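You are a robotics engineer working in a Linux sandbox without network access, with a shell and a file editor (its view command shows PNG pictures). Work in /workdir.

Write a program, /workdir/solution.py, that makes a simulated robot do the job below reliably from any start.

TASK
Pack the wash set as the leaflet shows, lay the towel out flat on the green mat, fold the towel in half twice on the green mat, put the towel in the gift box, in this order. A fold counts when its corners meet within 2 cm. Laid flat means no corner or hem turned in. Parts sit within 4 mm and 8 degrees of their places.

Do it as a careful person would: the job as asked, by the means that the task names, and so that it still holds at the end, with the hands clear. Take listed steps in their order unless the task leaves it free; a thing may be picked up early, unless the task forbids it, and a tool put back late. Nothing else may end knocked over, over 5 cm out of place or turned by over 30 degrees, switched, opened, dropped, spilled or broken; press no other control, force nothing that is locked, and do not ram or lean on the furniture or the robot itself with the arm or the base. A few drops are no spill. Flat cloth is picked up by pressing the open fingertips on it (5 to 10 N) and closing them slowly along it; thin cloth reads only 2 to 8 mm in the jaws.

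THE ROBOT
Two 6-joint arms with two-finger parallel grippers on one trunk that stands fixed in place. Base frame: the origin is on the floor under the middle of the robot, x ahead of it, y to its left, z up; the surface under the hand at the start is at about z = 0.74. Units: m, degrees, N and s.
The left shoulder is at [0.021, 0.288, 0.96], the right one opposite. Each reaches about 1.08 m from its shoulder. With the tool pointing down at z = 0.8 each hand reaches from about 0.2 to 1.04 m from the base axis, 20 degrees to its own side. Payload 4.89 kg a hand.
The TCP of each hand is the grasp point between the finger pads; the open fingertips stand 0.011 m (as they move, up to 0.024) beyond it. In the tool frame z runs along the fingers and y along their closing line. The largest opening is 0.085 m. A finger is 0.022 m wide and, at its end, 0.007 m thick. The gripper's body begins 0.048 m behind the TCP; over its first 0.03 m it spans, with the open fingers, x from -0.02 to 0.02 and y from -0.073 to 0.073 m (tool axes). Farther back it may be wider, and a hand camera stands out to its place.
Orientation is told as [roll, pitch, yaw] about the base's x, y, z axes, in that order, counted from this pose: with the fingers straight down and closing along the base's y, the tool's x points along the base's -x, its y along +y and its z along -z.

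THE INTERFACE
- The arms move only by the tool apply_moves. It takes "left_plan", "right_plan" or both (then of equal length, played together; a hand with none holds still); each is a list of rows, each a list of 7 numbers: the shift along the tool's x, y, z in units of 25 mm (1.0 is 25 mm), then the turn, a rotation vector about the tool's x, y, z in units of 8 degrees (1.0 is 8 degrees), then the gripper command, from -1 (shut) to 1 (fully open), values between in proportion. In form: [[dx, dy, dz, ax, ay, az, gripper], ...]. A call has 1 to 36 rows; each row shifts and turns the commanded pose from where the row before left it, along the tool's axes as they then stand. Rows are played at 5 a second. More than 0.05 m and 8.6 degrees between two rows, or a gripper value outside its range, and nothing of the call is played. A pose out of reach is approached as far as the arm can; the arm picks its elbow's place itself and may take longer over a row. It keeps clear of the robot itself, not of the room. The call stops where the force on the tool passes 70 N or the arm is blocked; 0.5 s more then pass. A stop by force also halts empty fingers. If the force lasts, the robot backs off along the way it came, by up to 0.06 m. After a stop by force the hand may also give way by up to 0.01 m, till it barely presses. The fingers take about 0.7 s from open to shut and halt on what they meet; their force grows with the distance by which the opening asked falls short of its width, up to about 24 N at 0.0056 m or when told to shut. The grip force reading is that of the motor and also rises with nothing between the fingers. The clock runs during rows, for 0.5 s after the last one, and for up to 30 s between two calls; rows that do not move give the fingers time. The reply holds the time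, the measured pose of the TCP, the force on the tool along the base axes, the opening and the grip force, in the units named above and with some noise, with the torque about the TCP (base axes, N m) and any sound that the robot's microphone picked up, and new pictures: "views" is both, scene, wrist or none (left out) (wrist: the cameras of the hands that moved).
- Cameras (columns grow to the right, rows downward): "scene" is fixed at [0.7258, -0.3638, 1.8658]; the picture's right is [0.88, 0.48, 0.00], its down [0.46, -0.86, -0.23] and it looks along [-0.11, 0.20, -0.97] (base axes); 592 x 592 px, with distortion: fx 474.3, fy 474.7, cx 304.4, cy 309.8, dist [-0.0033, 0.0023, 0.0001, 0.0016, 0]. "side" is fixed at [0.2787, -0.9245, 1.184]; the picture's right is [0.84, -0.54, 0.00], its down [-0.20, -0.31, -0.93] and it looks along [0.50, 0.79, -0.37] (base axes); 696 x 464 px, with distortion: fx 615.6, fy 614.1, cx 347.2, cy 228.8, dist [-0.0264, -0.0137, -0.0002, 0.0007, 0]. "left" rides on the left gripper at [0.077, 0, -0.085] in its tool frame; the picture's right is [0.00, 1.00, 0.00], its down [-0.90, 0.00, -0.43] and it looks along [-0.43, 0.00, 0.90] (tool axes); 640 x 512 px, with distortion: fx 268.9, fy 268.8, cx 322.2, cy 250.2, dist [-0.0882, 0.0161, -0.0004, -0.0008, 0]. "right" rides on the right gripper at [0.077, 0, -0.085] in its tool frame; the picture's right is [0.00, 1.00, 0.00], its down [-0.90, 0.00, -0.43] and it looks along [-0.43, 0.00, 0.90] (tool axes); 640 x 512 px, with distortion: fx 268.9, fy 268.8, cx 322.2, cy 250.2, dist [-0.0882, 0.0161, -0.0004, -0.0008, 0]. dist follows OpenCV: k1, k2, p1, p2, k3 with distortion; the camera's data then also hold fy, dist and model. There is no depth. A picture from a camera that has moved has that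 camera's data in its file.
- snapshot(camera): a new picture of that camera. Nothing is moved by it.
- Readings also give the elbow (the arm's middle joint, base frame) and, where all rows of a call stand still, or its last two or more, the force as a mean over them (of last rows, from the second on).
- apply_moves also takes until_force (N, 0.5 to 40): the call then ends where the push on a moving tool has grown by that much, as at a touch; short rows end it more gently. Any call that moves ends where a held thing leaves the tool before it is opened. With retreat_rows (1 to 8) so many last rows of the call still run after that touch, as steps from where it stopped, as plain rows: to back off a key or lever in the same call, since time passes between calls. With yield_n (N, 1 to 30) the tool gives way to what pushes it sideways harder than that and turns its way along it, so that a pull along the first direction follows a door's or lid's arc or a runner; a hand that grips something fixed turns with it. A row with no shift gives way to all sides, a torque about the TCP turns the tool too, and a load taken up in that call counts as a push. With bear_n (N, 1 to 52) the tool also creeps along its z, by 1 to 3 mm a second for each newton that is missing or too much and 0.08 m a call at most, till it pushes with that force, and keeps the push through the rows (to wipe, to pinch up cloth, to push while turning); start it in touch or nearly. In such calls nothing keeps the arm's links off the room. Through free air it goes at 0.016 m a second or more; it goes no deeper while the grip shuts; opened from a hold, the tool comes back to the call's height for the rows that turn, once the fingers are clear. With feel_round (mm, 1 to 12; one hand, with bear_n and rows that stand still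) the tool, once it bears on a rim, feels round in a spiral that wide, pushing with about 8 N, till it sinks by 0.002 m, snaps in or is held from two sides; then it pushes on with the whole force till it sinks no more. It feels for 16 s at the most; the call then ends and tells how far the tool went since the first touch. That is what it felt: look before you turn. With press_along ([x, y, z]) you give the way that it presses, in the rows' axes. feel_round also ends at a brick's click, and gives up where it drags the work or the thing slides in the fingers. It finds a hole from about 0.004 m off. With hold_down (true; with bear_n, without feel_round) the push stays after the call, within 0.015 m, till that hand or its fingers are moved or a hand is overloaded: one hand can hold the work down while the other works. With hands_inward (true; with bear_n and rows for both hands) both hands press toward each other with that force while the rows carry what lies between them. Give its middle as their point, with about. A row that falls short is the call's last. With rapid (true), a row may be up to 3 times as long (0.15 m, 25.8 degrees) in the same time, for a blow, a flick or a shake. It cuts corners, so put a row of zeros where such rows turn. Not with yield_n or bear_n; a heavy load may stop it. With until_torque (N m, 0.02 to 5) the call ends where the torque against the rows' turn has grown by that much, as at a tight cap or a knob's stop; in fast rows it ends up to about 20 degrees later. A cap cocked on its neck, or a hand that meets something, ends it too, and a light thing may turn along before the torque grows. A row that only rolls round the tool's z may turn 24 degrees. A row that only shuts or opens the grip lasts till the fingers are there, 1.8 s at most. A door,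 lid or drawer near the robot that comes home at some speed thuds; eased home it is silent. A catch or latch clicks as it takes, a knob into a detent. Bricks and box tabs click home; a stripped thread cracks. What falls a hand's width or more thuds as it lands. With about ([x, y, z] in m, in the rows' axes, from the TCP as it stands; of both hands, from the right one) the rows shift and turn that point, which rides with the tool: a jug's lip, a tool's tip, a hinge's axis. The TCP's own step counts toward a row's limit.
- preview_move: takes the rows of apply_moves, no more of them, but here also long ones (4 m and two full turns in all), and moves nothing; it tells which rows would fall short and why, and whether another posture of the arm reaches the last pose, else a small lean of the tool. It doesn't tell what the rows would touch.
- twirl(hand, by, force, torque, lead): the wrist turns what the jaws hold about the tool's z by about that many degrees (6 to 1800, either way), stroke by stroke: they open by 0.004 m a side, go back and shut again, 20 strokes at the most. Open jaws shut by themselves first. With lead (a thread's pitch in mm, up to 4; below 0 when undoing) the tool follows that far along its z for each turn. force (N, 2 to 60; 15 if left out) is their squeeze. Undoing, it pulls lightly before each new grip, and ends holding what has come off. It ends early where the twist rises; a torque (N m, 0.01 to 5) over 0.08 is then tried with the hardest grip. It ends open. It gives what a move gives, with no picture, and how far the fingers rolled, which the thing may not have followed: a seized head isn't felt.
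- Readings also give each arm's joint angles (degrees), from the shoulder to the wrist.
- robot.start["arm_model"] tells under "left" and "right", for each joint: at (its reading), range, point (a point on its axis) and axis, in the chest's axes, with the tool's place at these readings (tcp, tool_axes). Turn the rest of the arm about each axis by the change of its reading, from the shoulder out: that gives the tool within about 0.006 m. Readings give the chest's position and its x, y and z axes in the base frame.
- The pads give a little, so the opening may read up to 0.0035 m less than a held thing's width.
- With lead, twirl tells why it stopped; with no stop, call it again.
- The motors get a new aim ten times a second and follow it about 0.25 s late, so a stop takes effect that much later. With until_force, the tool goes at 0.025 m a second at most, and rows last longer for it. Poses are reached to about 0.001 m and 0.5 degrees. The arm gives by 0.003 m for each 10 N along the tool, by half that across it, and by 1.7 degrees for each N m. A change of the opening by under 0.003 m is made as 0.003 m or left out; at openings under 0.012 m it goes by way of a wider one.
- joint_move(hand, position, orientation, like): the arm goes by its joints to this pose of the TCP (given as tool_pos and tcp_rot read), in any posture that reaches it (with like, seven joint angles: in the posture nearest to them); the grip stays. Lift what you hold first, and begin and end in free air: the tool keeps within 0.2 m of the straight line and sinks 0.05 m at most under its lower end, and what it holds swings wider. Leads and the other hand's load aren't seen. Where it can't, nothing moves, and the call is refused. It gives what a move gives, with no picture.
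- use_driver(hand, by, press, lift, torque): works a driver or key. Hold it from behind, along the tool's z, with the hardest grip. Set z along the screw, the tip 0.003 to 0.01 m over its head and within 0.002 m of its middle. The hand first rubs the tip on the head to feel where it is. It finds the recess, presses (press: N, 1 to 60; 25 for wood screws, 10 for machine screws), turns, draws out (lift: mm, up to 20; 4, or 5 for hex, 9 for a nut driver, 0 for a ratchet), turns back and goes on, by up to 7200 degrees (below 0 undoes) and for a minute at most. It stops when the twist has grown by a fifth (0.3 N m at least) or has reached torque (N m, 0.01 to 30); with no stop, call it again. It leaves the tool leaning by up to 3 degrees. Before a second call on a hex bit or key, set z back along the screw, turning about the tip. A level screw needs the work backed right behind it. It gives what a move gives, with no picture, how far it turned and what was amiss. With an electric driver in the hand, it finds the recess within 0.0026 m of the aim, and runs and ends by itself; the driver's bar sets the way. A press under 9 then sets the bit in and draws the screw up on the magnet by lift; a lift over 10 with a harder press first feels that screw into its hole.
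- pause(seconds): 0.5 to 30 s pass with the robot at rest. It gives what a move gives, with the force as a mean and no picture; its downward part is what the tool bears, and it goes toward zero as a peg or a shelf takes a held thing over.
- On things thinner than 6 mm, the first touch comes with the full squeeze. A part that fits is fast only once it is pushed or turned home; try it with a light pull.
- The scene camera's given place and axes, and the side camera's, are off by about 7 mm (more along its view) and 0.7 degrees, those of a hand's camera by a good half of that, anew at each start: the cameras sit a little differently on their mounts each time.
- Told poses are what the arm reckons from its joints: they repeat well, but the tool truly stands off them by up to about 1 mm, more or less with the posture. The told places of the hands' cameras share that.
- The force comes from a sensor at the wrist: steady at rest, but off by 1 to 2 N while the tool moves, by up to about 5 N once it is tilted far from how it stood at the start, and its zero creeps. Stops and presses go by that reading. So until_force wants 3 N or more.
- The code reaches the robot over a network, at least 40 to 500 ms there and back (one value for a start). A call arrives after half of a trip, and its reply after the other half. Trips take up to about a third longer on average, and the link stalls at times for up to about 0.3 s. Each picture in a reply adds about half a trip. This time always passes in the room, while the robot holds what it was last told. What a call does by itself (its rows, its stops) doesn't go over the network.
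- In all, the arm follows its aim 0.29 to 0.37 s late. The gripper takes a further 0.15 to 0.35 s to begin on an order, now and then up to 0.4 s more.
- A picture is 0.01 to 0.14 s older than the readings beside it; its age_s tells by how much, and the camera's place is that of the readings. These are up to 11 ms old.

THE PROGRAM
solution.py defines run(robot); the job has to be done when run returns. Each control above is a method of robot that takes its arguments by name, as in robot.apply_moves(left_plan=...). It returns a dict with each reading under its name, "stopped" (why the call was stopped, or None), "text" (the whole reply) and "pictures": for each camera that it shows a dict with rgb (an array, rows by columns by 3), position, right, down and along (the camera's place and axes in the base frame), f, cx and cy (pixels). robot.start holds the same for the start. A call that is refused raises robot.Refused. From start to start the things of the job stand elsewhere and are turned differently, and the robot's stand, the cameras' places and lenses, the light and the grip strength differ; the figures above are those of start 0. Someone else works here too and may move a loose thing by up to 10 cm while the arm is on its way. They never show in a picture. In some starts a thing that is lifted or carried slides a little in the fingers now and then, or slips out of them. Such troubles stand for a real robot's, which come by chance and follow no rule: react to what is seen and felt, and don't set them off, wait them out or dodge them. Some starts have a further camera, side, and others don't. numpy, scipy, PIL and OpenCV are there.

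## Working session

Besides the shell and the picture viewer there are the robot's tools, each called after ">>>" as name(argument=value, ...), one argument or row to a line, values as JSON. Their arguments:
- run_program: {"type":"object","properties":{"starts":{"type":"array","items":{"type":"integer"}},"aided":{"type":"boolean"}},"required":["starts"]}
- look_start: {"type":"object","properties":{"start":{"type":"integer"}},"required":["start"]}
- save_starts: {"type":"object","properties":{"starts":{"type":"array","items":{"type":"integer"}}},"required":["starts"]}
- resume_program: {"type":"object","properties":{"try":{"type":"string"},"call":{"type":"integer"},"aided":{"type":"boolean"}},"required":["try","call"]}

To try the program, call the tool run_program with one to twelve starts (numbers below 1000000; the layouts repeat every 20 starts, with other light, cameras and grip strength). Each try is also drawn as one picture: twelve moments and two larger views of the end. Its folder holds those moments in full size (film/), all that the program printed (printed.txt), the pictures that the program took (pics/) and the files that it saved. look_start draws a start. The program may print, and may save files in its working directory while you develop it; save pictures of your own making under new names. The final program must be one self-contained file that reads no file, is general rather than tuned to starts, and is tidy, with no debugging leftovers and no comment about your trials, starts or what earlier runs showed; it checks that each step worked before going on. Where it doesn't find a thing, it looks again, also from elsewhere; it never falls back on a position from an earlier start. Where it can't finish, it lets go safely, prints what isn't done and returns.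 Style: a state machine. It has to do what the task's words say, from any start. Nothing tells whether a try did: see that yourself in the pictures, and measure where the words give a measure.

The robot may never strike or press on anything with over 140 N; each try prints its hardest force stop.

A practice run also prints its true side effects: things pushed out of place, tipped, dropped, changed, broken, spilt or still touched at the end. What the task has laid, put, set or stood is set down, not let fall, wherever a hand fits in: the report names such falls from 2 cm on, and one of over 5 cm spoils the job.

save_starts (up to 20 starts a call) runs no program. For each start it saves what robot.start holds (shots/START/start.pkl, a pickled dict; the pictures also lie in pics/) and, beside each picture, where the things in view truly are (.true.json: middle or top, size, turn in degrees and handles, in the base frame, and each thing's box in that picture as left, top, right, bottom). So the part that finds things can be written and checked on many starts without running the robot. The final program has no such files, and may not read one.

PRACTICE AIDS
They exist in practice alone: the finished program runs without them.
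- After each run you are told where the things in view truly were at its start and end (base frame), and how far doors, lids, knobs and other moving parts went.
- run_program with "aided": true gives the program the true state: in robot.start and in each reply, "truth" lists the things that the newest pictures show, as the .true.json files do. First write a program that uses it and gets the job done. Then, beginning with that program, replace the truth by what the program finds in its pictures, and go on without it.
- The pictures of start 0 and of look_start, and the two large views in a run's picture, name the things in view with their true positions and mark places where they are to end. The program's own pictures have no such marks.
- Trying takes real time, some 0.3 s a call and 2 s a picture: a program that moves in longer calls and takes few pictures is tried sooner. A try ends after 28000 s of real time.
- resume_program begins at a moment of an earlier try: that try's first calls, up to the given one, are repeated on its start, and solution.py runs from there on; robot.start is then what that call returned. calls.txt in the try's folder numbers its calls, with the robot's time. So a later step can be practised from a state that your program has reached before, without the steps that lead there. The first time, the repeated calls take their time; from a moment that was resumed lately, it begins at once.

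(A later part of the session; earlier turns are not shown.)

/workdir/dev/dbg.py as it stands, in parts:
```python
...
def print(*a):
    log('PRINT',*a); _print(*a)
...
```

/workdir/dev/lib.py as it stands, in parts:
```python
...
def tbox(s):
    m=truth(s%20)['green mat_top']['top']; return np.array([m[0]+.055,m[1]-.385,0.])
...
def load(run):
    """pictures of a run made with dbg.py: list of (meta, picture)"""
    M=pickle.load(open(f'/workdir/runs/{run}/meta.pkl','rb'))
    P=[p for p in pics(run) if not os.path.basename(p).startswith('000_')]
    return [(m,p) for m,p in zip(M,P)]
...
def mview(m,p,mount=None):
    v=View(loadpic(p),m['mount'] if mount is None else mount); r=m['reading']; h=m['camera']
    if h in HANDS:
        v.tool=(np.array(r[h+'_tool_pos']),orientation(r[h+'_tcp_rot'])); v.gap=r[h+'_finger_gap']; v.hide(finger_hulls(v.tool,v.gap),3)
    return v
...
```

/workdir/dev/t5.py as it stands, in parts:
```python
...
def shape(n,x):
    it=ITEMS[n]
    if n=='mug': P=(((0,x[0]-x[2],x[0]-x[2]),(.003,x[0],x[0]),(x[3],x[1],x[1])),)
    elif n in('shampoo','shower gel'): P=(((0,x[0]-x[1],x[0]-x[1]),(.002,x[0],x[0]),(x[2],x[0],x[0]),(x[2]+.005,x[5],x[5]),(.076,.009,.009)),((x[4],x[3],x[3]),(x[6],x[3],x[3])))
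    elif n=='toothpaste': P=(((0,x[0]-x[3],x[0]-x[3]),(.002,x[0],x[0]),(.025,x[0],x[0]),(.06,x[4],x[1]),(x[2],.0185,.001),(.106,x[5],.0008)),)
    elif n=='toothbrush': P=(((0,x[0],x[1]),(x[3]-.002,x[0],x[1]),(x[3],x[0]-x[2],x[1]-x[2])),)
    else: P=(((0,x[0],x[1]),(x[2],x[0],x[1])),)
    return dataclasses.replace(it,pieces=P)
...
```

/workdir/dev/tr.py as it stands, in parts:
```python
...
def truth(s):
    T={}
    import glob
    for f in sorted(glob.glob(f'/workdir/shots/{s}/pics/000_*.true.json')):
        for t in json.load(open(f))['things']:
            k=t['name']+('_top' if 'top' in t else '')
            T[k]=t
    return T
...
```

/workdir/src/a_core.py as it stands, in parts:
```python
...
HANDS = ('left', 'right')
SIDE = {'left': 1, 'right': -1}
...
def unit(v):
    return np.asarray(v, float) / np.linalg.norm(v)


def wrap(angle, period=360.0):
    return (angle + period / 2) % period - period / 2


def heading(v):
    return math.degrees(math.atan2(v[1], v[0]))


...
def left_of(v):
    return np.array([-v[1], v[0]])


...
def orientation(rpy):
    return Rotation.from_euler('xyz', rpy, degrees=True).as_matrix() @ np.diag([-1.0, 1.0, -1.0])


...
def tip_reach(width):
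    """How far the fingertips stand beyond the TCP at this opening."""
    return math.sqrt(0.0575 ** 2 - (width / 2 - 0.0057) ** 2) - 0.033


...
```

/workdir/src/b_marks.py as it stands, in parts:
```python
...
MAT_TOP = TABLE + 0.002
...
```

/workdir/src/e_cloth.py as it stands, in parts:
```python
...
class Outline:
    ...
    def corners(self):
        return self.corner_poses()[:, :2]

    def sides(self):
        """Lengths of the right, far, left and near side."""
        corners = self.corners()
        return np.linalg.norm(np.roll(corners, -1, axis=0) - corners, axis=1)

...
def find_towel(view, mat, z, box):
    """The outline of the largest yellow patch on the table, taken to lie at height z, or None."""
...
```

```bash
cd /workdir/dev; cat > t74.py <<'E'
from cy import *
import re
np.set_printoptions(suppress=True,linewidth=170,precision=2)
def parse(l):
    o={}
    for h,p,r,F,gap,gf in re.findall(r'([lr]) p=(\[.*?\]) r=(\[.*?\]) F=(\[.*?\]) gap=(\S+) gf=(\S+)',l):
        R=orientation(eval(r)); o['left' if h=='l' else 'right']=dict(tip=np.array(eval(p))+R[:,2]*tip_reach(float(gap)),R=R,gap=float(gap),F=eval(F),gf=float(gf))
    return o
def reg(name,X,y,names):
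    ok=np.isfinite(X).all(1)&np.isfinite(y); X,y=X[ok],y[ok]; A=np.c_[np.ones(len(y)),X-X.mean(0)]; b=np.linalg.lstsq(A,y,rcond=None)[0]; res=y-A@b; s=np.sqrt(res@res/(len(y)-A.shape[1]))
    se=s*np.sqrt(np.diag(np.linalg.inv(A.T@A)))
    print(name,'n',len(y),'mean %.1f sd %.1f -> %.1f'%(y.mean(),y.std(),s),' '.join(f'{n}({m:.1f}±{d:.1f}): {x:.2f}±{e:.2f}' for n,m,d,x,e in zip(names,X.mean(0),X.std(0),b[1:],se[1:])))
def table(D):
  R=[]
  for c in D:
    if 1 not in c['checks']: continue
    lg=c['log']['fold_first']; L=[l for l in lg if l.startswith('  [convey')]
    if len(L)<2: continue
    g=parse(L[0]); e=parse(L[1]); pn=parse([l for l in lg if l.startswith('  [gather')][-1]); hv=parse(lg[0]); C=c['checks'][1][2]; F=c['flat']
    dn=[parse(l) for l in c['log'].get('draw_near',[])]
    out=-left_of(unit((C[3]-C[0])[:2])); o0=-left_of(unit((F[3]-F[0])[:2]))
    for h,t,b in(('right',1,0),('left',2,3)):
        d=(C[t]-C[b])[:2]*1000; nh=-left_of(unit((F[2]-F[1])[:2]))
        R.append(dict(run=int(c['run'][:3]),s=c['s'],left=h=='left',gap=g[h]['gap']*1e3,gap0=pn[h]['gap']*1e3,gape=e[h]['gap']*1e3,gf=g[h]['gf'],zero=hv[h]['F'][2]-np.mean([hv[k]['F'][2] for k in HANDS]),Fz=pn[h]['F'][2]-hv[h]['F'][2],
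          empty=np.mean([x[h]['gap'] for x in dn[1:]])*1e3 if dn else np.nan,aim=(F[b,:2]-e[h]['tip'][:2])@o0*1e3,ins=(pn[h]['tip'][:2]-F[t,:2])@o0*1e3,iny=abs((pn[h]['tip'][:2]-F[t,:2])@left_of(o0))*1e3,
          side=(F[b]-F[t])[:2]@o0*1e3,zt=F[t,2]*1e3-742,zb=F[b,2]*1e3-742,skew=wrap(heading(nh)-heading(o0))*SIDE[h],yaw=heading(o0)*SIDE[h],shear=(F[b]-F[t])[:2]@left_of(o0)*1e3*SIDE[h],lean=np.degrees(np.arccos(-e[h]['R'][2,2])),ze=e[h]['tip'][2]*1e3-742,zp=pn[h]['tip'][2]*1e3-742,
          nx=F[t,0]*1e3-truth(c['s']%20)['green mat_top']['top'][0]*1e3,dx=d@out,dy=d@left_of(out)))
  return R
if __name__=='__main__':
  R=table(pickle.load(open('/tmp/cz.pkl','rb'))); pickle.dump(R,open('/tmp/R.pkl','wb'))
  K='s gap gape gf empty zero Fz aim ins iny side zt skew lean ze zp nx dx'.split()
  for left in(0,1):
    print(' '.join('%5s'%k for k in K))
    for r in R:
        if r['left']==left: print(' '.join('%5.1f'%r[k] if k!='s' else '%5d'%r[k] for k in K))
E
python3 t74.py
```

```text
    s   gap  gape    gf empty  zero    Fz   aim   ins   iny  side    zt  skew  lean    ze    zp    nx    dx
  105   6.9   6.9  14.8   0.0   0.2   6.7  49.4  21.0  15.6 290.0   7.0  -1.4   5.8  15.4   2.8 -154.0  -5.2
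  105   5.6   5.6   7.7   0.0  -0.4   6.6  43.0  17.2  15.1 292.0   4.0  -0.8   5.9  14.1   2.6 -167.0  -6.1
  107   3.2   3.2  19.8   0.0  -0.5   8.5  34.6  17.9  11.2 293.5   9.0  -0.0   7.9  14.7   2.3 -157.0  -8.0
  107   6.1   6.1   4.5   0.0  -0.4   7.6  45.6  18.7  15.0 294.5   3.0   0.3  12.2  15.6   2.5 -133.0  -9.0
  107   5.7   5.7   3.7   0.0  -0.2   7.4  44.7  18.9  13.7 293.7   6.0  -0.3   6.0  15.1   2.3 -158.0 -10.0
  107   4.8   4.4  20.0   0.0  -0.6   7.3  43.9  18.8  14.8 296.0   4.0  -0.2   7.6  15.0   2.2 -162.0  -7.0
  107   4.4   4.4  19.6   0.0  -0.7   7.4  40.2  17.2  13.4 295.0   4.0  -0.6   5.9  14.5   2.2 -164.0  -6.0
  108   3.8   3.8   5.6   0.0  -0.1   7.2  37.1  17.9  13.0 288.2  10.0  -1.6  13.8  16.7   2.1 -160.0  -4.0
  108   4.6   4.6  33.6   0.0   0.1   6.9  39.6  20.9  15.7 294.0   4.0  -0.0  13.9  17.3   2.8 -162.0  -1.0
  109   4.0   4.0   6.0   0.0   0.0   5.8  38.6  16.8  10.1 294.6  10.0   0.7   0.2  13.9   3.9 -167.0  -6.0
  109   4.0   4.0  40.6   0.0   0.6   6.4  40.2  18.2  12.0 294.5   3.0  -0.5   0.1  13.3   5.0 -129.0 -11.0
  109   4.7   4.7  41.1   0.0   0.4   6.2  40.5  17.8  13.4 295.1   3.0  -0.1   0.3  13.6   3.5 -137.0   9.0
  109   4.0   4.0  10.3   0.0   0.2   6.7  35.3  18.7  11.9 296.1   6.0   0.9   0.2  13.6   3.7 -141.0  -5.0
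  109   4.0   4.0  40.9   0.0   0.2   6.5  39.1  18.9  12.6 296.1   3.0  -0.0   0.3  13.6   4.0 -149.0  16.0
  109   6.1   6.1  29.1   0.0  -0.1   7.1  48.3  17.7  12.2 292.4   8.0   0.1   0.2  14.2   6.0 -127.0  -6.1
  110   6.1   6.1  20.6   0.0  -0.1   6.4  45.3  19.9  13.0 288.0   9.0  -1.2   0.5  14.4   2.8 -155.0  -0.1
  110   6.1   6.1  14.1   0.0  -0.2   7.8  45.9  24.2  13.9 297.8   3.0   0.9   0.1  14.0   2.1 -148.0   8.0
  110   4.3   4.3  36.1   0.0  -0.6   7.1  47.4  21.8  14.3 296.0   4.0  -0.3   0.2  13.7   2.5 -114.0   7.0
  110   6.1   6.1   6.5   0.0  -0.4   7.5  47.0  21.4  14.7 297.1   5.0   0.6   0.2  14.0   2.8 -159.0  -4.2
  111   4.6   4.2   4.6   0.0  -0.2   6.5  41.1  16.9  12.2 287.1   9.0  -1.8  14.1  16.8   2.6 -153.0  -7.0
  111   4.2   4.2  37.3   0.0  -0.3   6.8  40.3  19.3  11.5 294.0   3.0   1.0  11.6  15.3   2.6 -172.0   6.0
  111   4.6   4.6  36.7   0.0  -0.4   8.4  41.3  20.0  13.4 286.0   3.0  -0.8  12.0  17.1   2.9 -156.0 -19.0
  111   4.6   4.6  36.8   0.0  -0.8   7.7  42.3  18.4  12.9 295.0   3.0   0.2  12.0  16.7   2.3 -171.0  -6.0
  111   4.6   4.2  36.9   0.0  -0.5   7.4  43.0  18.5  12.4 294.1   3.0   0.0  13.7  15.9   2.5 -161.0 -14.0
  111   6.1   4.6   9.8   0.0  -1.1   9.4  45.2  17.5  13.0 294.0   3.0   0.6   9.9  16.7   2.3 -169.0  17.0
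  113   4.6   4.6  31.6   0.0  -0.3   7.9  39.2  18.2  12.2 291.9   5.0   0.3   0.0  14.1   3.3 -154.0  -9.0
  113   7.2   7.2  11.8   0.0   0.1   7.7  48.3  20.1  13.0 291.6   3.0   0.0   0.1  13.3   2.8 -166.0   2.0
  114   6.1   6.1   9.1   0.0  -0.4   7.5  45.4  18.2  14.0 292.1  10.0  -0.6   0.1  14.0   2.4 -167.0  -1.2
  114   3.8   3.8  42.1   0.0  -0.5   7.4  34.5  20.6  15.7 295.0   4.0   1.1  11.6  15.5   3.1 -119.0  -1.0
  115   6.5   5.9   8.3   0.0  -0.9   8.4  46.6  20.4  13.1 289.1   8.0   0.1  11.8  15.9   2.6 -155.0  -4.9
  115   4.3   4.3  24.4   0.0  -0.6   7.2  39.4  20.2  16.6 292.9   3.0   1.1  11.7  15.8   2.8 -173.0   0.0
  115   4.9   4.9  16.9   0.0  -0.6   7.6  43.4  20.4  15.0 296.0   3.0   0.7  11.8  15.7   3.7 -167.0  -1.0
  115   4.3   4.3  24.5   0.0  -0.2   6.3  35.8  20.2  16.2 296.4   3.0   0.5  16.0  16.9   2.9 -153.0  -1.8
  115   4.3   4.3  25.4   0.0  -1.0   7.7  37.5  19.5  15.7 287.8   4.0  -1.5  19.9  17.4   2.5 -133.0 -15.5
  115   5.9   5.6   4.4   0.0  -0.8   7.6  43.6  19.5  16.9 293.6   3.0  -0.7  14.2  15.9   2.1 -161.0  -8.3
  116   4.3   4.7   5.4   0.0   0.1   6.6  39.0  19.3  12.4 292.4   9.0  -0.8   0.2  13.7   3.2 -155.0  -5.0
  116   4.7   4.7  20.9   0.0   0.5   7.6  41.5  20.1  12.8 297.1   3.0   0.2   0.2  14.0   4.2 -152.0  -1.2
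  117   2.8   2.8  22.6   0.0  -0.2   8.0  33.1  14.2  12.9 290.0  11.0  -0.8  18.2  17.4   3.0 -161.0 -11.2
  117   4.3   4.3  22.6   0.0  -0.2   7.0  38.8  19.5  16.5 290.0   3.0  -1.2  20.0  18.3   2.4 -162.0  -1.2
  117   5.9   4.3   4.4   0.0   0.7   6.4  47.4  18.4  13.2 297.9   3.0   0.2  18.1  16.5   1.9 -157.0  -6.1
  117   4.3   4.3  22.4   0.0  -0.1   7.0  38.6  18.8  15.8 292.3   3.0  -0.7  21.8  18.6   2.1 -140.0  -5.4
  126   5.5   5.5   7.0   0.0   0.1   7.1  42.5  18.3  10.9 289.0  11.0  -1.4  28.1  18.7   3.2 -155.0  -0.9
  126   6.1   6.1   7.5   0.0   0.0   6.8  43.1  21.0  13.1 293.9   3.0  -0.2  28.3  19.2   3.2 -162.0   8.7
  126   5.5   5.5   7.7   0.0   0.3   6.8  44.0  20.1  12.7 294.3   8.0  -0.4  32.2  20.4   2.9 -149.0  -6.6
    s   gap  gape    gf empty  zero    Fz   aim   ins   iny  side    zt  skew  lean    ze    zp    nx    dx
  105   4.1   4.1  40.1   0.0  -0.2   7.7  44.2  20.9  14.6 297.0   3.0   1.4   0.3  13.2   2.9 -168.0   3.6
  105   4.1   4.1  39.8   0.0   0.4   6.4  45.9  20.4  14.6 296.0   3.0   0.8   0.1  13.5   2.3 -170.0  -2.1
  107   6.1   6.1   4.5   0.0   0.5   6.1  51.0  18.0  15.9 293.8   3.0   0.0   0.3  13.7   2.9 -132.0  -8.0
  107   6.1   6.1   4.6   0.0   0.4   6.5  51.9  18.0  16.9 292.9   3.0  -0.3   0.1  13.2   3.0 -142.0 -11.0
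  107   6.1   6.1   5.4   0.0   0.2   6.7  52.4  17.5  16.5 295.2   3.0   0.3   0.2  13.9   3.1 -126.0 -11.0
  107   6.1   6.1   5.3   0.0   0.6   6.3  54.5  18.6  15.9 297.0   3.0   0.2   0.1  14.5   2.9 -161.0 -12.0
  107   4.4   4.4  19.9   0.0   0.6   6.7  48.3  18.1  15.6 298.0   4.0   0.6   0.3  13.2   2.9 -164.0  -8.0
  108   4.6   4.6  33.6   0.0   0.1   7.1  45.5  19.5  14.5 296.3   3.0   1.6   5.9  14.7   3.7 -161.0  -1.1
  108   5.6   5.6   7.1   0.0  -0.0   6.2  50.3  18.6  15.4 294.0   3.0   0.0   5.9  14.9   3.6 -160.0  -8.0
  109   4.0   4.0  40.6   0.0  -0.0   7.2  41.1  18.8  19.1 290.9   3.0  -0.7   0.5  14.1   2.6 -152.0  -1.1
  109   4.0   4.0  40.8   0.0  -0.6   7.3  44.4  19.1  17.8 297.1   4.0   0.5   0.4  13.3   2.3 -146.0  -5.0
  109   4.0   4.0  40.4   0.0  -0.4   7.8  44.1  20.1  16.6 295.7   4.0   0.1   0.3  13.4   3.0 -160.0  16.0
  109   5.1   5.1   8.9   0.0  -0.2   7.8  44.3  18.6  16.3 291.5   3.0  -0.9   0.3  13.3   2.5 -124.0  -6.0
  109   5.1   5.1   7.6   0.0  -0.2   8.2  50.7  18.7  16.6 296.2   6.0   0.0   0.3  13.9   2.8 -173.0 -69.5
  109   4.0   4.0  40.5   0.0   0.1   6.5  44.3  18.2  16.2 292.1   8.0  -0.1   0.1  13.6   3.4 -160.0   1.7
  110   4.3   4.3  35.6   0.0   0.1   7.0  41.9  23.5  16.9 294.1   3.0   1.2   0.2  13.5   2.7 -158.0  11.7
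  110   4.3   4.3  35.6   0.0   0.2   6.4  43.0  21.3  15.9 293.2   9.0  -0.9   nan  14.0   3.1 -112.0  11.0
  110   7.2   7.2   8.8   0.0   0.6   6.2  53.4  23.8  16.7 297.4   5.0   0.3   0.3  14.8   2.4 -137.0   3.1
  110   5.5   5.5   6.9   0.0   0.4   7.1  49.3  21.3  17.8 293.9   3.0  -0.6   0.1  14.2   3.0 -163.0   5.5
  111   5.7   5.7   8.2   0.0   0.2   5.9  51.3  20.2  17.4 296.1   3.0   1.8   4.0  14.8   2.8 -172.0  -5.9
  111   6.8   6.8  12.9   0.0   0.3   7.1  57.2  16.2  15.8 289.0  14.0  -1.0   1.7  13.8   3.4 -163.0   3.0
  111   4.6   4.6  37.1   0.0   0.4   6.9  47.3  19.2  17.3 290.0   9.0   0.8   3.8  14.3   3.7 -165.0  -7.0
  111   5.3   5.3   7.7   0.0   0.7   6.5  50.5  18.4  18.1 294.0   3.0  -0.2   3.7  14.2   2.5 -168.0 -10.0
  111   4.6   4.6  24.3   0.0   0.5   7.0  48.1  20.0  17.5 293.9   3.0  -0.0   3.7  14.6   4.3 -169.0  -4.1
  111   4.6   4.6  36.7   0.0   1.1   5.9  46.1  19.4  17.9 291.1   4.0  -0.6   5.8  15.1   3.1 -159.0   3.1
  113   5.7   6.1   6.4   0.0   0.3   6.6  49.2  20.1  17.2 290.6   3.0  -0.3   nan  14.2   2.9 -166.0 -10.1
  113   4.6   4.6  31.9   0.0  -0.1   6.6  45.1  21.4  15.3 291.6   3.0  -0.0   0.1  13.7   3.0 -109.0   0.1
  114   4.8   4.8  26.8   0.0   0.4   7.5  44.8  21.4  13.3 295.1   3.0   0.6   0.1  14.1   4.7 -167.0   5.6
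  114   4.5   4.5  25.9   0.0   0.5   7.1  49.2  18.3  14.3 289.1   4.0  -1.1   5.6  14.9   4.8 -110.0  -7.0
  115   4.9   4.9  24.6   0.0   0.9   5.9  36.7  21.5  14.5 288.7   3.0  -0.1  11.9  15.2   2.7 -135.0   6.8
  115   5.9   5.9   6.4   0.0   0.6   6.8  49.5  19.5  13.9 287.2   3.0  -1.1   3.7  13.9   2.3 -162.0 -13.9
  115   4.9   4.3  25.0   0.0   0.6   7.4  46.2  20.8  13.6 292.1   3.0  -0.7   5.8  14.4   2.3 -157.0  -5.0
  115   5.9   4.3   6.8   0.0   0.2   6.8  47.9  19.8  14.9 294.0   3.0  -0.5  14.2  16.4   2.0 -113.0 -11.6
  115   4.3   4.3  24.6   0.0   1.0   5.6  43.6  19.4  12.8 295.4   7.0   1.5   5.8  14.6   2.7 -164.0   3.8
  115   4.9   4.3  24.3   0.0   0.8   6.8  49.9  20.7  13.7 297.2   8.0   0.7  10.0  15.1   2.7 -141.0   5.5
  116   4.3   4.3  32.0   0.0  -0.1   6.6  43.2  22.4  15.5 296.3   3.0   0.8   0.4  14.1   3.1 -148.0   1.8
  116   4.3   4.3  31.8   0.0  -0.5   8.3  46.6  21.2  16.9 295.9   3.0  -0.2   0.1  13.2   3.3 -157.0   5.7
  117   4.7   4.7  23.0   0.0   0.2   7.5  48.4  17.5  13.8 294.0   3.0   0.8   0.3  14.6   2.2 -165.0  -0.3
  117   6.5   6.5  17.2   0.0   0.2   7.2  54.2  21.1  13.7 296.0   3.0   1.2   0.1  13.8   3.0 -166.0   3.7
  117   4.0   4.0  23.0   0.0  -0.7   8.9  49.0  18.8  14.4 297.1   5.0  -0.2   0.1  13.2   2.2 -173.0  -2.1
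  117   4.3   4.3  23.0   0.0   0.1   7.2  46.3  18.2  13.2 296.1   3.0   0.7   0.0  13.9   2.4 -155.0  -0.5
  126   6.1   6.1   7.3   0.0  -0.2   7.8  51.7  23.4  16.4 296.0   3.0   1.4   0.1  14.0   2.3 -165.0  -5.7
  126   4.3   4.3  34.0   0.0   0.0   7.3  45.6  22.2  15.6 295.1   3.0   0.2   1.9  14.3   2.6 -156.0   9.2
  126   4.3   4.3  34.0   0.0  -0.3   7.3  46.7  22.2  17.2 296.1   6.0   0.4   0.4  13.3   2.0 -167.0   7.0/workdir/dev/t74.py:26: RuntimeWarning: invalid value encountered in arccos
  side=(F[b]-F[t])[:2]@o0*1e3,zt=F[t,2]*1e3-742,zb=F[b,2]*1e3-742,skew=wrap(heading(nh)-heading(o0))*SIDE[h],yaw=heading(o0)*SIDE[h],shear=(F[b]-F[t])[:2]@left_of(o0)*1e3*SIDE[h],lean=np.degrees(np.arccos(-e[h]['R'][2,2])),ze=e[h]['tip'][2]*1e3-742,zp=pn[h]['tip'][2]*1e3-742,
```

```bash
cd /workdir/dev; python3 cz.py 026 027 >/dev/null; python3 t74.py >/dev/null 2>&1; cat > t75.py <<'E'
from t74 import *
R=[r for r in pickle.load(open('/tmp/R.pkl','rb')) if abs(r['dx'])<40]
gm={}
for r in R: gm[r['s']]=max(gm.get(r['s'],0),r['gf'])
for r in R: r['weak']=float(r['gf']<.6*gm[r['s']]); r['gmax']=gm[r['s']]
for nm,S in(('R',[r for r in R if not r['left']]),('L',[r for r in R if r['left']]),('all',R)):
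    col=lambda *k:np.array([[float(r[x]) for x in k] for r in S]); y=col('dx')[:,0]
    for K in('aim gap','aim gap gf','aim gap gf ins','aim gap gf ins side zt lean Fz left iny','aim gap weak gmax ins side zt skew shear nx left'):
        K=[k for k in K.split() if nm=='all' or k!='left']; reg(nm,col(*K),y,K)
E
python3 t75.py
```

```text
R n 101 mean -6.6 sd 7.2 -> 7.1 aim(47.3±7.6): -0.25±0.12 gap(5.0±1.1): 1.41±0.80
R n 101 mean -6.6 sd 7.2 -> 7.0 aim(47.3±7.6): -0.31±0.12 gap(5.0±1.1): 2.51±0.92 gf(20.5±12.9): 0.15±0.06
R n 101 mean -6.6 sd 7.2 -> 6.9 aim(47.3±7.6): -0.27±0.12 gap(5.0±1.1): 1.69±1.01 gf(20.5±12.9): 0.11±0.07 ins(19.1±1.7): 0.88±0.46
R n 101 mean -6.6 sd 7.2 -> 6.5 aim(47.3±7.6): -0.35±0.13 gap(5.0±1.1): 2.79±1.05 gf(20.5±12.9): 0.13±0.07 ins(19.1±1.7): 0.47±0.48 side(293.4±2.9): 0.97±0.27 zt(5.3±2.7): 0.28±0.34 lean(5.9±7.5): 0.08±0.10 Fz(7.0±0.7): 0.45±1.00 iny(13.3±1.8): -0.56±0.48
R n 101 mean -6.6 sd 7.2 -> 6.1 aim(47.3±7.6): -0.43±0.12 gap(5.0±1.1): 2.70±1.06 weak(0.5±0.5): -2.26±1.88 gmax(32.3±7.9): 0.25±0.08 ins(19.1±1.7): 0.38±0.44 side(293.4±2.9): 0.44±0.36 zt(5.3±2.7): 0.84±0.33 skew(-0.2±0.8): 2.62±1.31 shear(-1.4±4.5): -0.55±0.19 nx(-158.9±12.3): 0.01±0.06
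L n 100 mean -2.6 sd 6.0 -> 5.9 aim(49.3±4.9): -0.16±0.16 gap(4.9±0.8): -1.15±0.92
L n 100 mean -2.6 sd 6.0 -> 5.6 aim(49.3±4.9): -0.17±0.15 gap(4.9±0.8): 1.59±1.20 gf(23.8±12.5): 0.23±0.07
L n 100 mean -2.6 sd 6.0 -> 5.1 aim(49.3±4.9): 0.07±0.15 gap(4.9±0.8): -0.68±1.20 gf(23.8±12.5): 0.15±0.07 ins(19.5±1.7): 1.50±0.33
L n 98 mean -2.6 sd 5.8 -> 4.8 aim(49.4±4.9): 0.11±0.18 gap(4.9±0.8): -1.36±1.28 gf(23.8±12.5): 0.13±0.07 ins(19.5±1.7): 1.83±0.36 side(294.4±2.6): -0.08±0.25 zt(4.3±2.4): 0.71±0.23 lean(1.5±2.7): -0.10±0.21 Fz(7.2±0.7): -0.78±0.72 iny(16.0±1.3): -0.18±0.39
L n 100 mean -2.6 sd 6.0 -> 4.8 aim(49.3±4.9): 0.11±0.18 gap(4.9±0.8): -1.05±1.29 weak(0.3±0.5): -3.59±1.73 gmax(32.2±7.9): 0.05±0.07 ins(19.5±1.7): 1.84±0.35 side(294.3±2.6): 0.09±0.31 zt(4.3±2.4): 0.90±0.23 skew(0.2±0.8): -0.10±0.87 shear(-4.2±4.8): -0.15±0.12 nx(-157.3±16.1): 0.01±0.03
all n 201 mean -4.6 sd 6.9 -> 6.9 aim(48.3±6.5): -0.12±0.10 gap(5.0±1.0): -0.02±0.62
all n 201 mean -4.6 sd 6.9 -> 6.6 aim(48.3±6.5): -0.19±0.09 gap(5.0±1.0): 1.95±0.74 gf(22.1±12.8): 0.21±0.05
all n 201 mean -4.6 sd 6.9 -> 6.3 aim(48.3±6.5): -0.11±0.09 gap(5.0±1.0): 0.55±0.77 gf(22.1±12.8): 0.14±0.05 ins(19.3±1.7): 1.29±0.29
all n 199 mean -4.6 sd 6.9 -> 5.9 aim(48.3±6.5): -0.29±0.10 gap(5.0±1.0): 2.01±0.77 gf(22.1±12.8): 0.16±0.05 ins(19.3±1.7): 0.93±0.29 side(293.9±2.8): 0.65±0.18 zt(4.8±2.6): 0.54±0.20 lean(3.7±6.1): 0.06±0.08 Fz(7.1±0.7): 0.06±0.60 left(0.5±0.5): 4.46±1.18 iny(14.6±2.1): -0.17±0.29
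all n 201 mean -4.6 sd 6.9 -> 5.7 aim(48.3±6.5): -0.33±0.10 gap(5.0±1.0): 2.00±0.80 weak(0.4±0.5): -3.28±1.27 gmax(32.2±7.9): 0.17±0.05 ins(19.3±1.7): 0.92±0.28 side(293.8±2.8): 0.61±0.23 zt(4.8±2.6): 0.84±0.20 skew(-0.0±0.8): 0.79±0.77 shear(-2.8±4.8): -0.32±0.10 nx(-158.1±14.3): 0.00±0.03 left(0.5±0.5): 3.03±0.90
```

```bash
cd /workdir/dev; cat > t76.py <<'E'
from t74 import *
import warnings; warnings.simplefilter('ignore')
D=[c for c in pickle.load(open('/tmp/cz.pkl','rb')) if c['run'][:3]=='026']; R=[]
for c in D:
    t=table([c])
    if not t: continue
    A=load(c['run']); n=c['shift'][1][0][1]; i=n-1
    while not(A[i][0]['tag'] in('Tspread','Tdrag','Tunfold','Tfold_first') and A[i][0]['reading']['left_tool_pos'][2]>1): i-=1
    mat=np.array([*truth(c['s']%20)['green mat_top']['top'][:2],0]); O=find_towel(mview(*A[i]),mat,MAT_TOP+.003,tbox(c['s'])); sd=O.sides()*1e3; K=O.corners(); F=c['flat']; o0=-left_of(unit((F[3]-F[0])[:2]))
    for j,r in enumerate(t):
        r['shift']=c['shift'][1][j][0]; r['tshift']=(c['shift'][1][j][2]-F)[3*j,:2]@o0*1e3; r['oside']=sd[2*j]; r['efar']=(K[1+j]-F[3*j,:2])@o0*1e3; r['enear']=(K[3*j]-F[1+j,:2])@o0*1e3
        r['oshift']=t[1-j].get('shift',c['shift'][1][1-j][0])
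        r['lead']=r['dx']+r['aim']; r['need']=r['dx']+40-r['shift']+np.clip(4*(r['gap']-4.8),-8,8); R.append(r)
pickle.dump(R,open('/tmp/R26.pkl','wb'))
for nm,S in(('R',[r for r in R if not r['left']]),('L',[r for r in R if r['left']]),('all',R)):
    col=lambda *k:np.array([[float(r[x]) for x in k] for r in S])
    for Y,K in(('need','gap left'),('need','shift left'),('need','shift gap left'),('need','shift gap gf left'),('need','shift gap gf oside oshift left'),('need','shift gap gf oside efar enear zt left'),('lead','tshift gap gf ins side zt left')):
        K=[k for k in K.split() if nm=='all' or k!='left']; reg(nm+' '+Y,col(*K),col(Y)[:,0],K)
E
python3 t76.py
```

```text
R need n 48 mean 45.5 sd 9.9 -> 8.9 gap(5.2±1.2): 3.89±1.07
R need n 48 mean 45.5 sd 9.9 -> 6.0 shift(-13.2±4.0): -1.98±0.22
R need n 48 mean 45.5 sd 9.9 -> 4.6 shift(-13.2±4.0): -1.88±0.17 gap(5.2±1.2): 3.23±0.55
R need n 48 mean 45.5 sd 9.9 -> 4.5 shift(-13.2±4.0): -1.84±0.17 gap(5.2±1.2): 3.89±0.67 gf(20.4±13.1): 0.10±0.06
R need n 48 mean 45.5 sd 9.9 -> 4.6 shift(-13.2±4.0): -1.85±0.21 gap(5.2±1.2): 3.95±0.70 gf(20.4±13.1): 0.10±0.06 oside(295.2±2.7): -0.06±0.31 oshift(-11.8±3.1): 0.20±0.22
R need n 48 mean 45.5 sd 9.9 -> 4.3 shift(-13.2±4.0): -1.77±0.20 gap(5.2±1.2): 4.22±0.80 gf(20.4±13.1): 0.15±0.07 oside(295.2±2.7): 0.20±0.33 efar(1.6±2.0): 0.48±0.49 enear(0.1±1.6): 0.22±0.61 zt(5.1±2.7): 0.53±0.30
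R lead n 57 mean 42.4 sd 10.0 -> 4.2 tshift(-14.7±4.1): -2.02±0.19 gap(5.0±1.2): 3.53±0.70 gf(21.3±13.1): 0.11±0.06 ins(19.2±1.7): 1.40±0.42 side(293.5±2.9): -0.37±0.29 zt(5.4±2.7): 0.36±0.25
L need n 57 mean 48.8 sd 7.5 -> 6.9 gap(4.9±0.8): 4.01±1.10
L need n 57 mean 48.8 sd 7.5 -> 4.7 shift(-12.2±3.3): -1.80±0.19
L need n 57 mean 48.8 sd 7.5 -> 4.1 shift(-12.2±3.3): -1.68±0.17 gap(4.9±0.8): 2.93±0.66
L need n 57 mean 48.8 sd 7.5 -> 4.1 shift(-12.2±3.3): -1.66±0.17 gap(4.9±0.8): 3.40±0.97 gf(24.7±12.3): 0.04±0.06
L need n 48 mean 48.0 sd 7.0 -> 4.2 shift(-11.8±3.1): -1.58±0.23 gap(4.9±0.8): 3.64±1.01 gf(23.7±12.5): 0.08±0.07 oside(296.8±2.6): -0.13±0.29 oshift(-13.2±4.0): -0.29±0.16
L need n 57 mean 48.8 sd 7.5 -> 3.5 shift(-12.2±3.3): -1.65±0.17 gap(4.9±0.8): 2.75±0.86 gf(24.7±12.3): 0.04±0.06 oside(296.9±2.5): -0.26±0.26 efar(2.1±2.4): 0.48±0.27 enear(-0.2±1.4): 0.92±0.45 zt(4.5±2.5): 0.34±0.21
L lead n 57 mean 47.0 sd 7.0 -> 3.1 tshift(-15.0±3.1): -1.96±0.16 gap(4.9±0.8): 1.66±0.78 gf(24.7±12.3): -0.01±0.05 ins(19.2±1.6): 0.64±0.27 side(294.6±2.5): -0.28±0.21 zt(4.5±2.5): 0.24±0.19
all need n 105 mean 47.3 sd 8.9 -> 7.8 gap(5.0±1.0): 3.94±0.75 left(0.5±0.5): 4.62±1.55
all need n 105 mean 47.3 sd 8.9 -> 5.4 shift(-12.7±3.7): -1.90±0.14 left(0.5±0.5): 5.34±1.06
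all need n 105 mean 47.3 sd 8.9 -> 4.3 shift(-12.7±3.7): -1.79±0.12 gap(5.0±1.0): 3.12±0.42 left(0.5±0.5): 6.27±0.86
all need n 105 mean 47.3 sd 8.9 -> 4.3 shift(-12.7±3.7): -1.76±0.12 gap(5.0±1.0): 3.74±0.54 gf(22.7±12.8): 0.08±0.04 left(0.5±0.5): 6.11±0.86
all need n 96 mean 46.7 sd 8.7 -> 4.4 shift(-12.5±3.7): -1.77±0.15 gap(5.1±1.1): 3.71±0.56 gf(22.1±12.9): 0.08±0.05 oside(296.0±2.7): -0.13±0.21 oshift(-12.5±3.7): -0.11±0.13 left(0.5±0.5): 6.01±1.07
all need n 105 mean 47.3 sd 8.9 -> 3.9 shift(-12.7±3.7): -1.75±0.13 gap(5.0±1.0): 3.42±0.53 gf(22.7±12.8): 0.08±0.04 oside(296.1±2.7): -0.11±0.20 efar(1.9±2.2): 0.41±0.24 enear(-0.0±1.5): 0.69±0.35 zt(4.8±2.6): 0.36±0.17 left(0.5±0.5): 6.48±0.87
all lead n 114 mean 44.7 sd 9.0 -> 3.7 tshift(-14.8±3.6): -1.93±0.12 gap(5.0±1.0): 3.21±0.50 gf(23.0±12.8): 0.08±0.04 ins(19.2±1.7): 0.94±0.24 side(294.0±2.8): -0.25±0.18 zt(5.0±2.6): 0.29±0.15 left(0.5±0.5): 4.88±0.72
```

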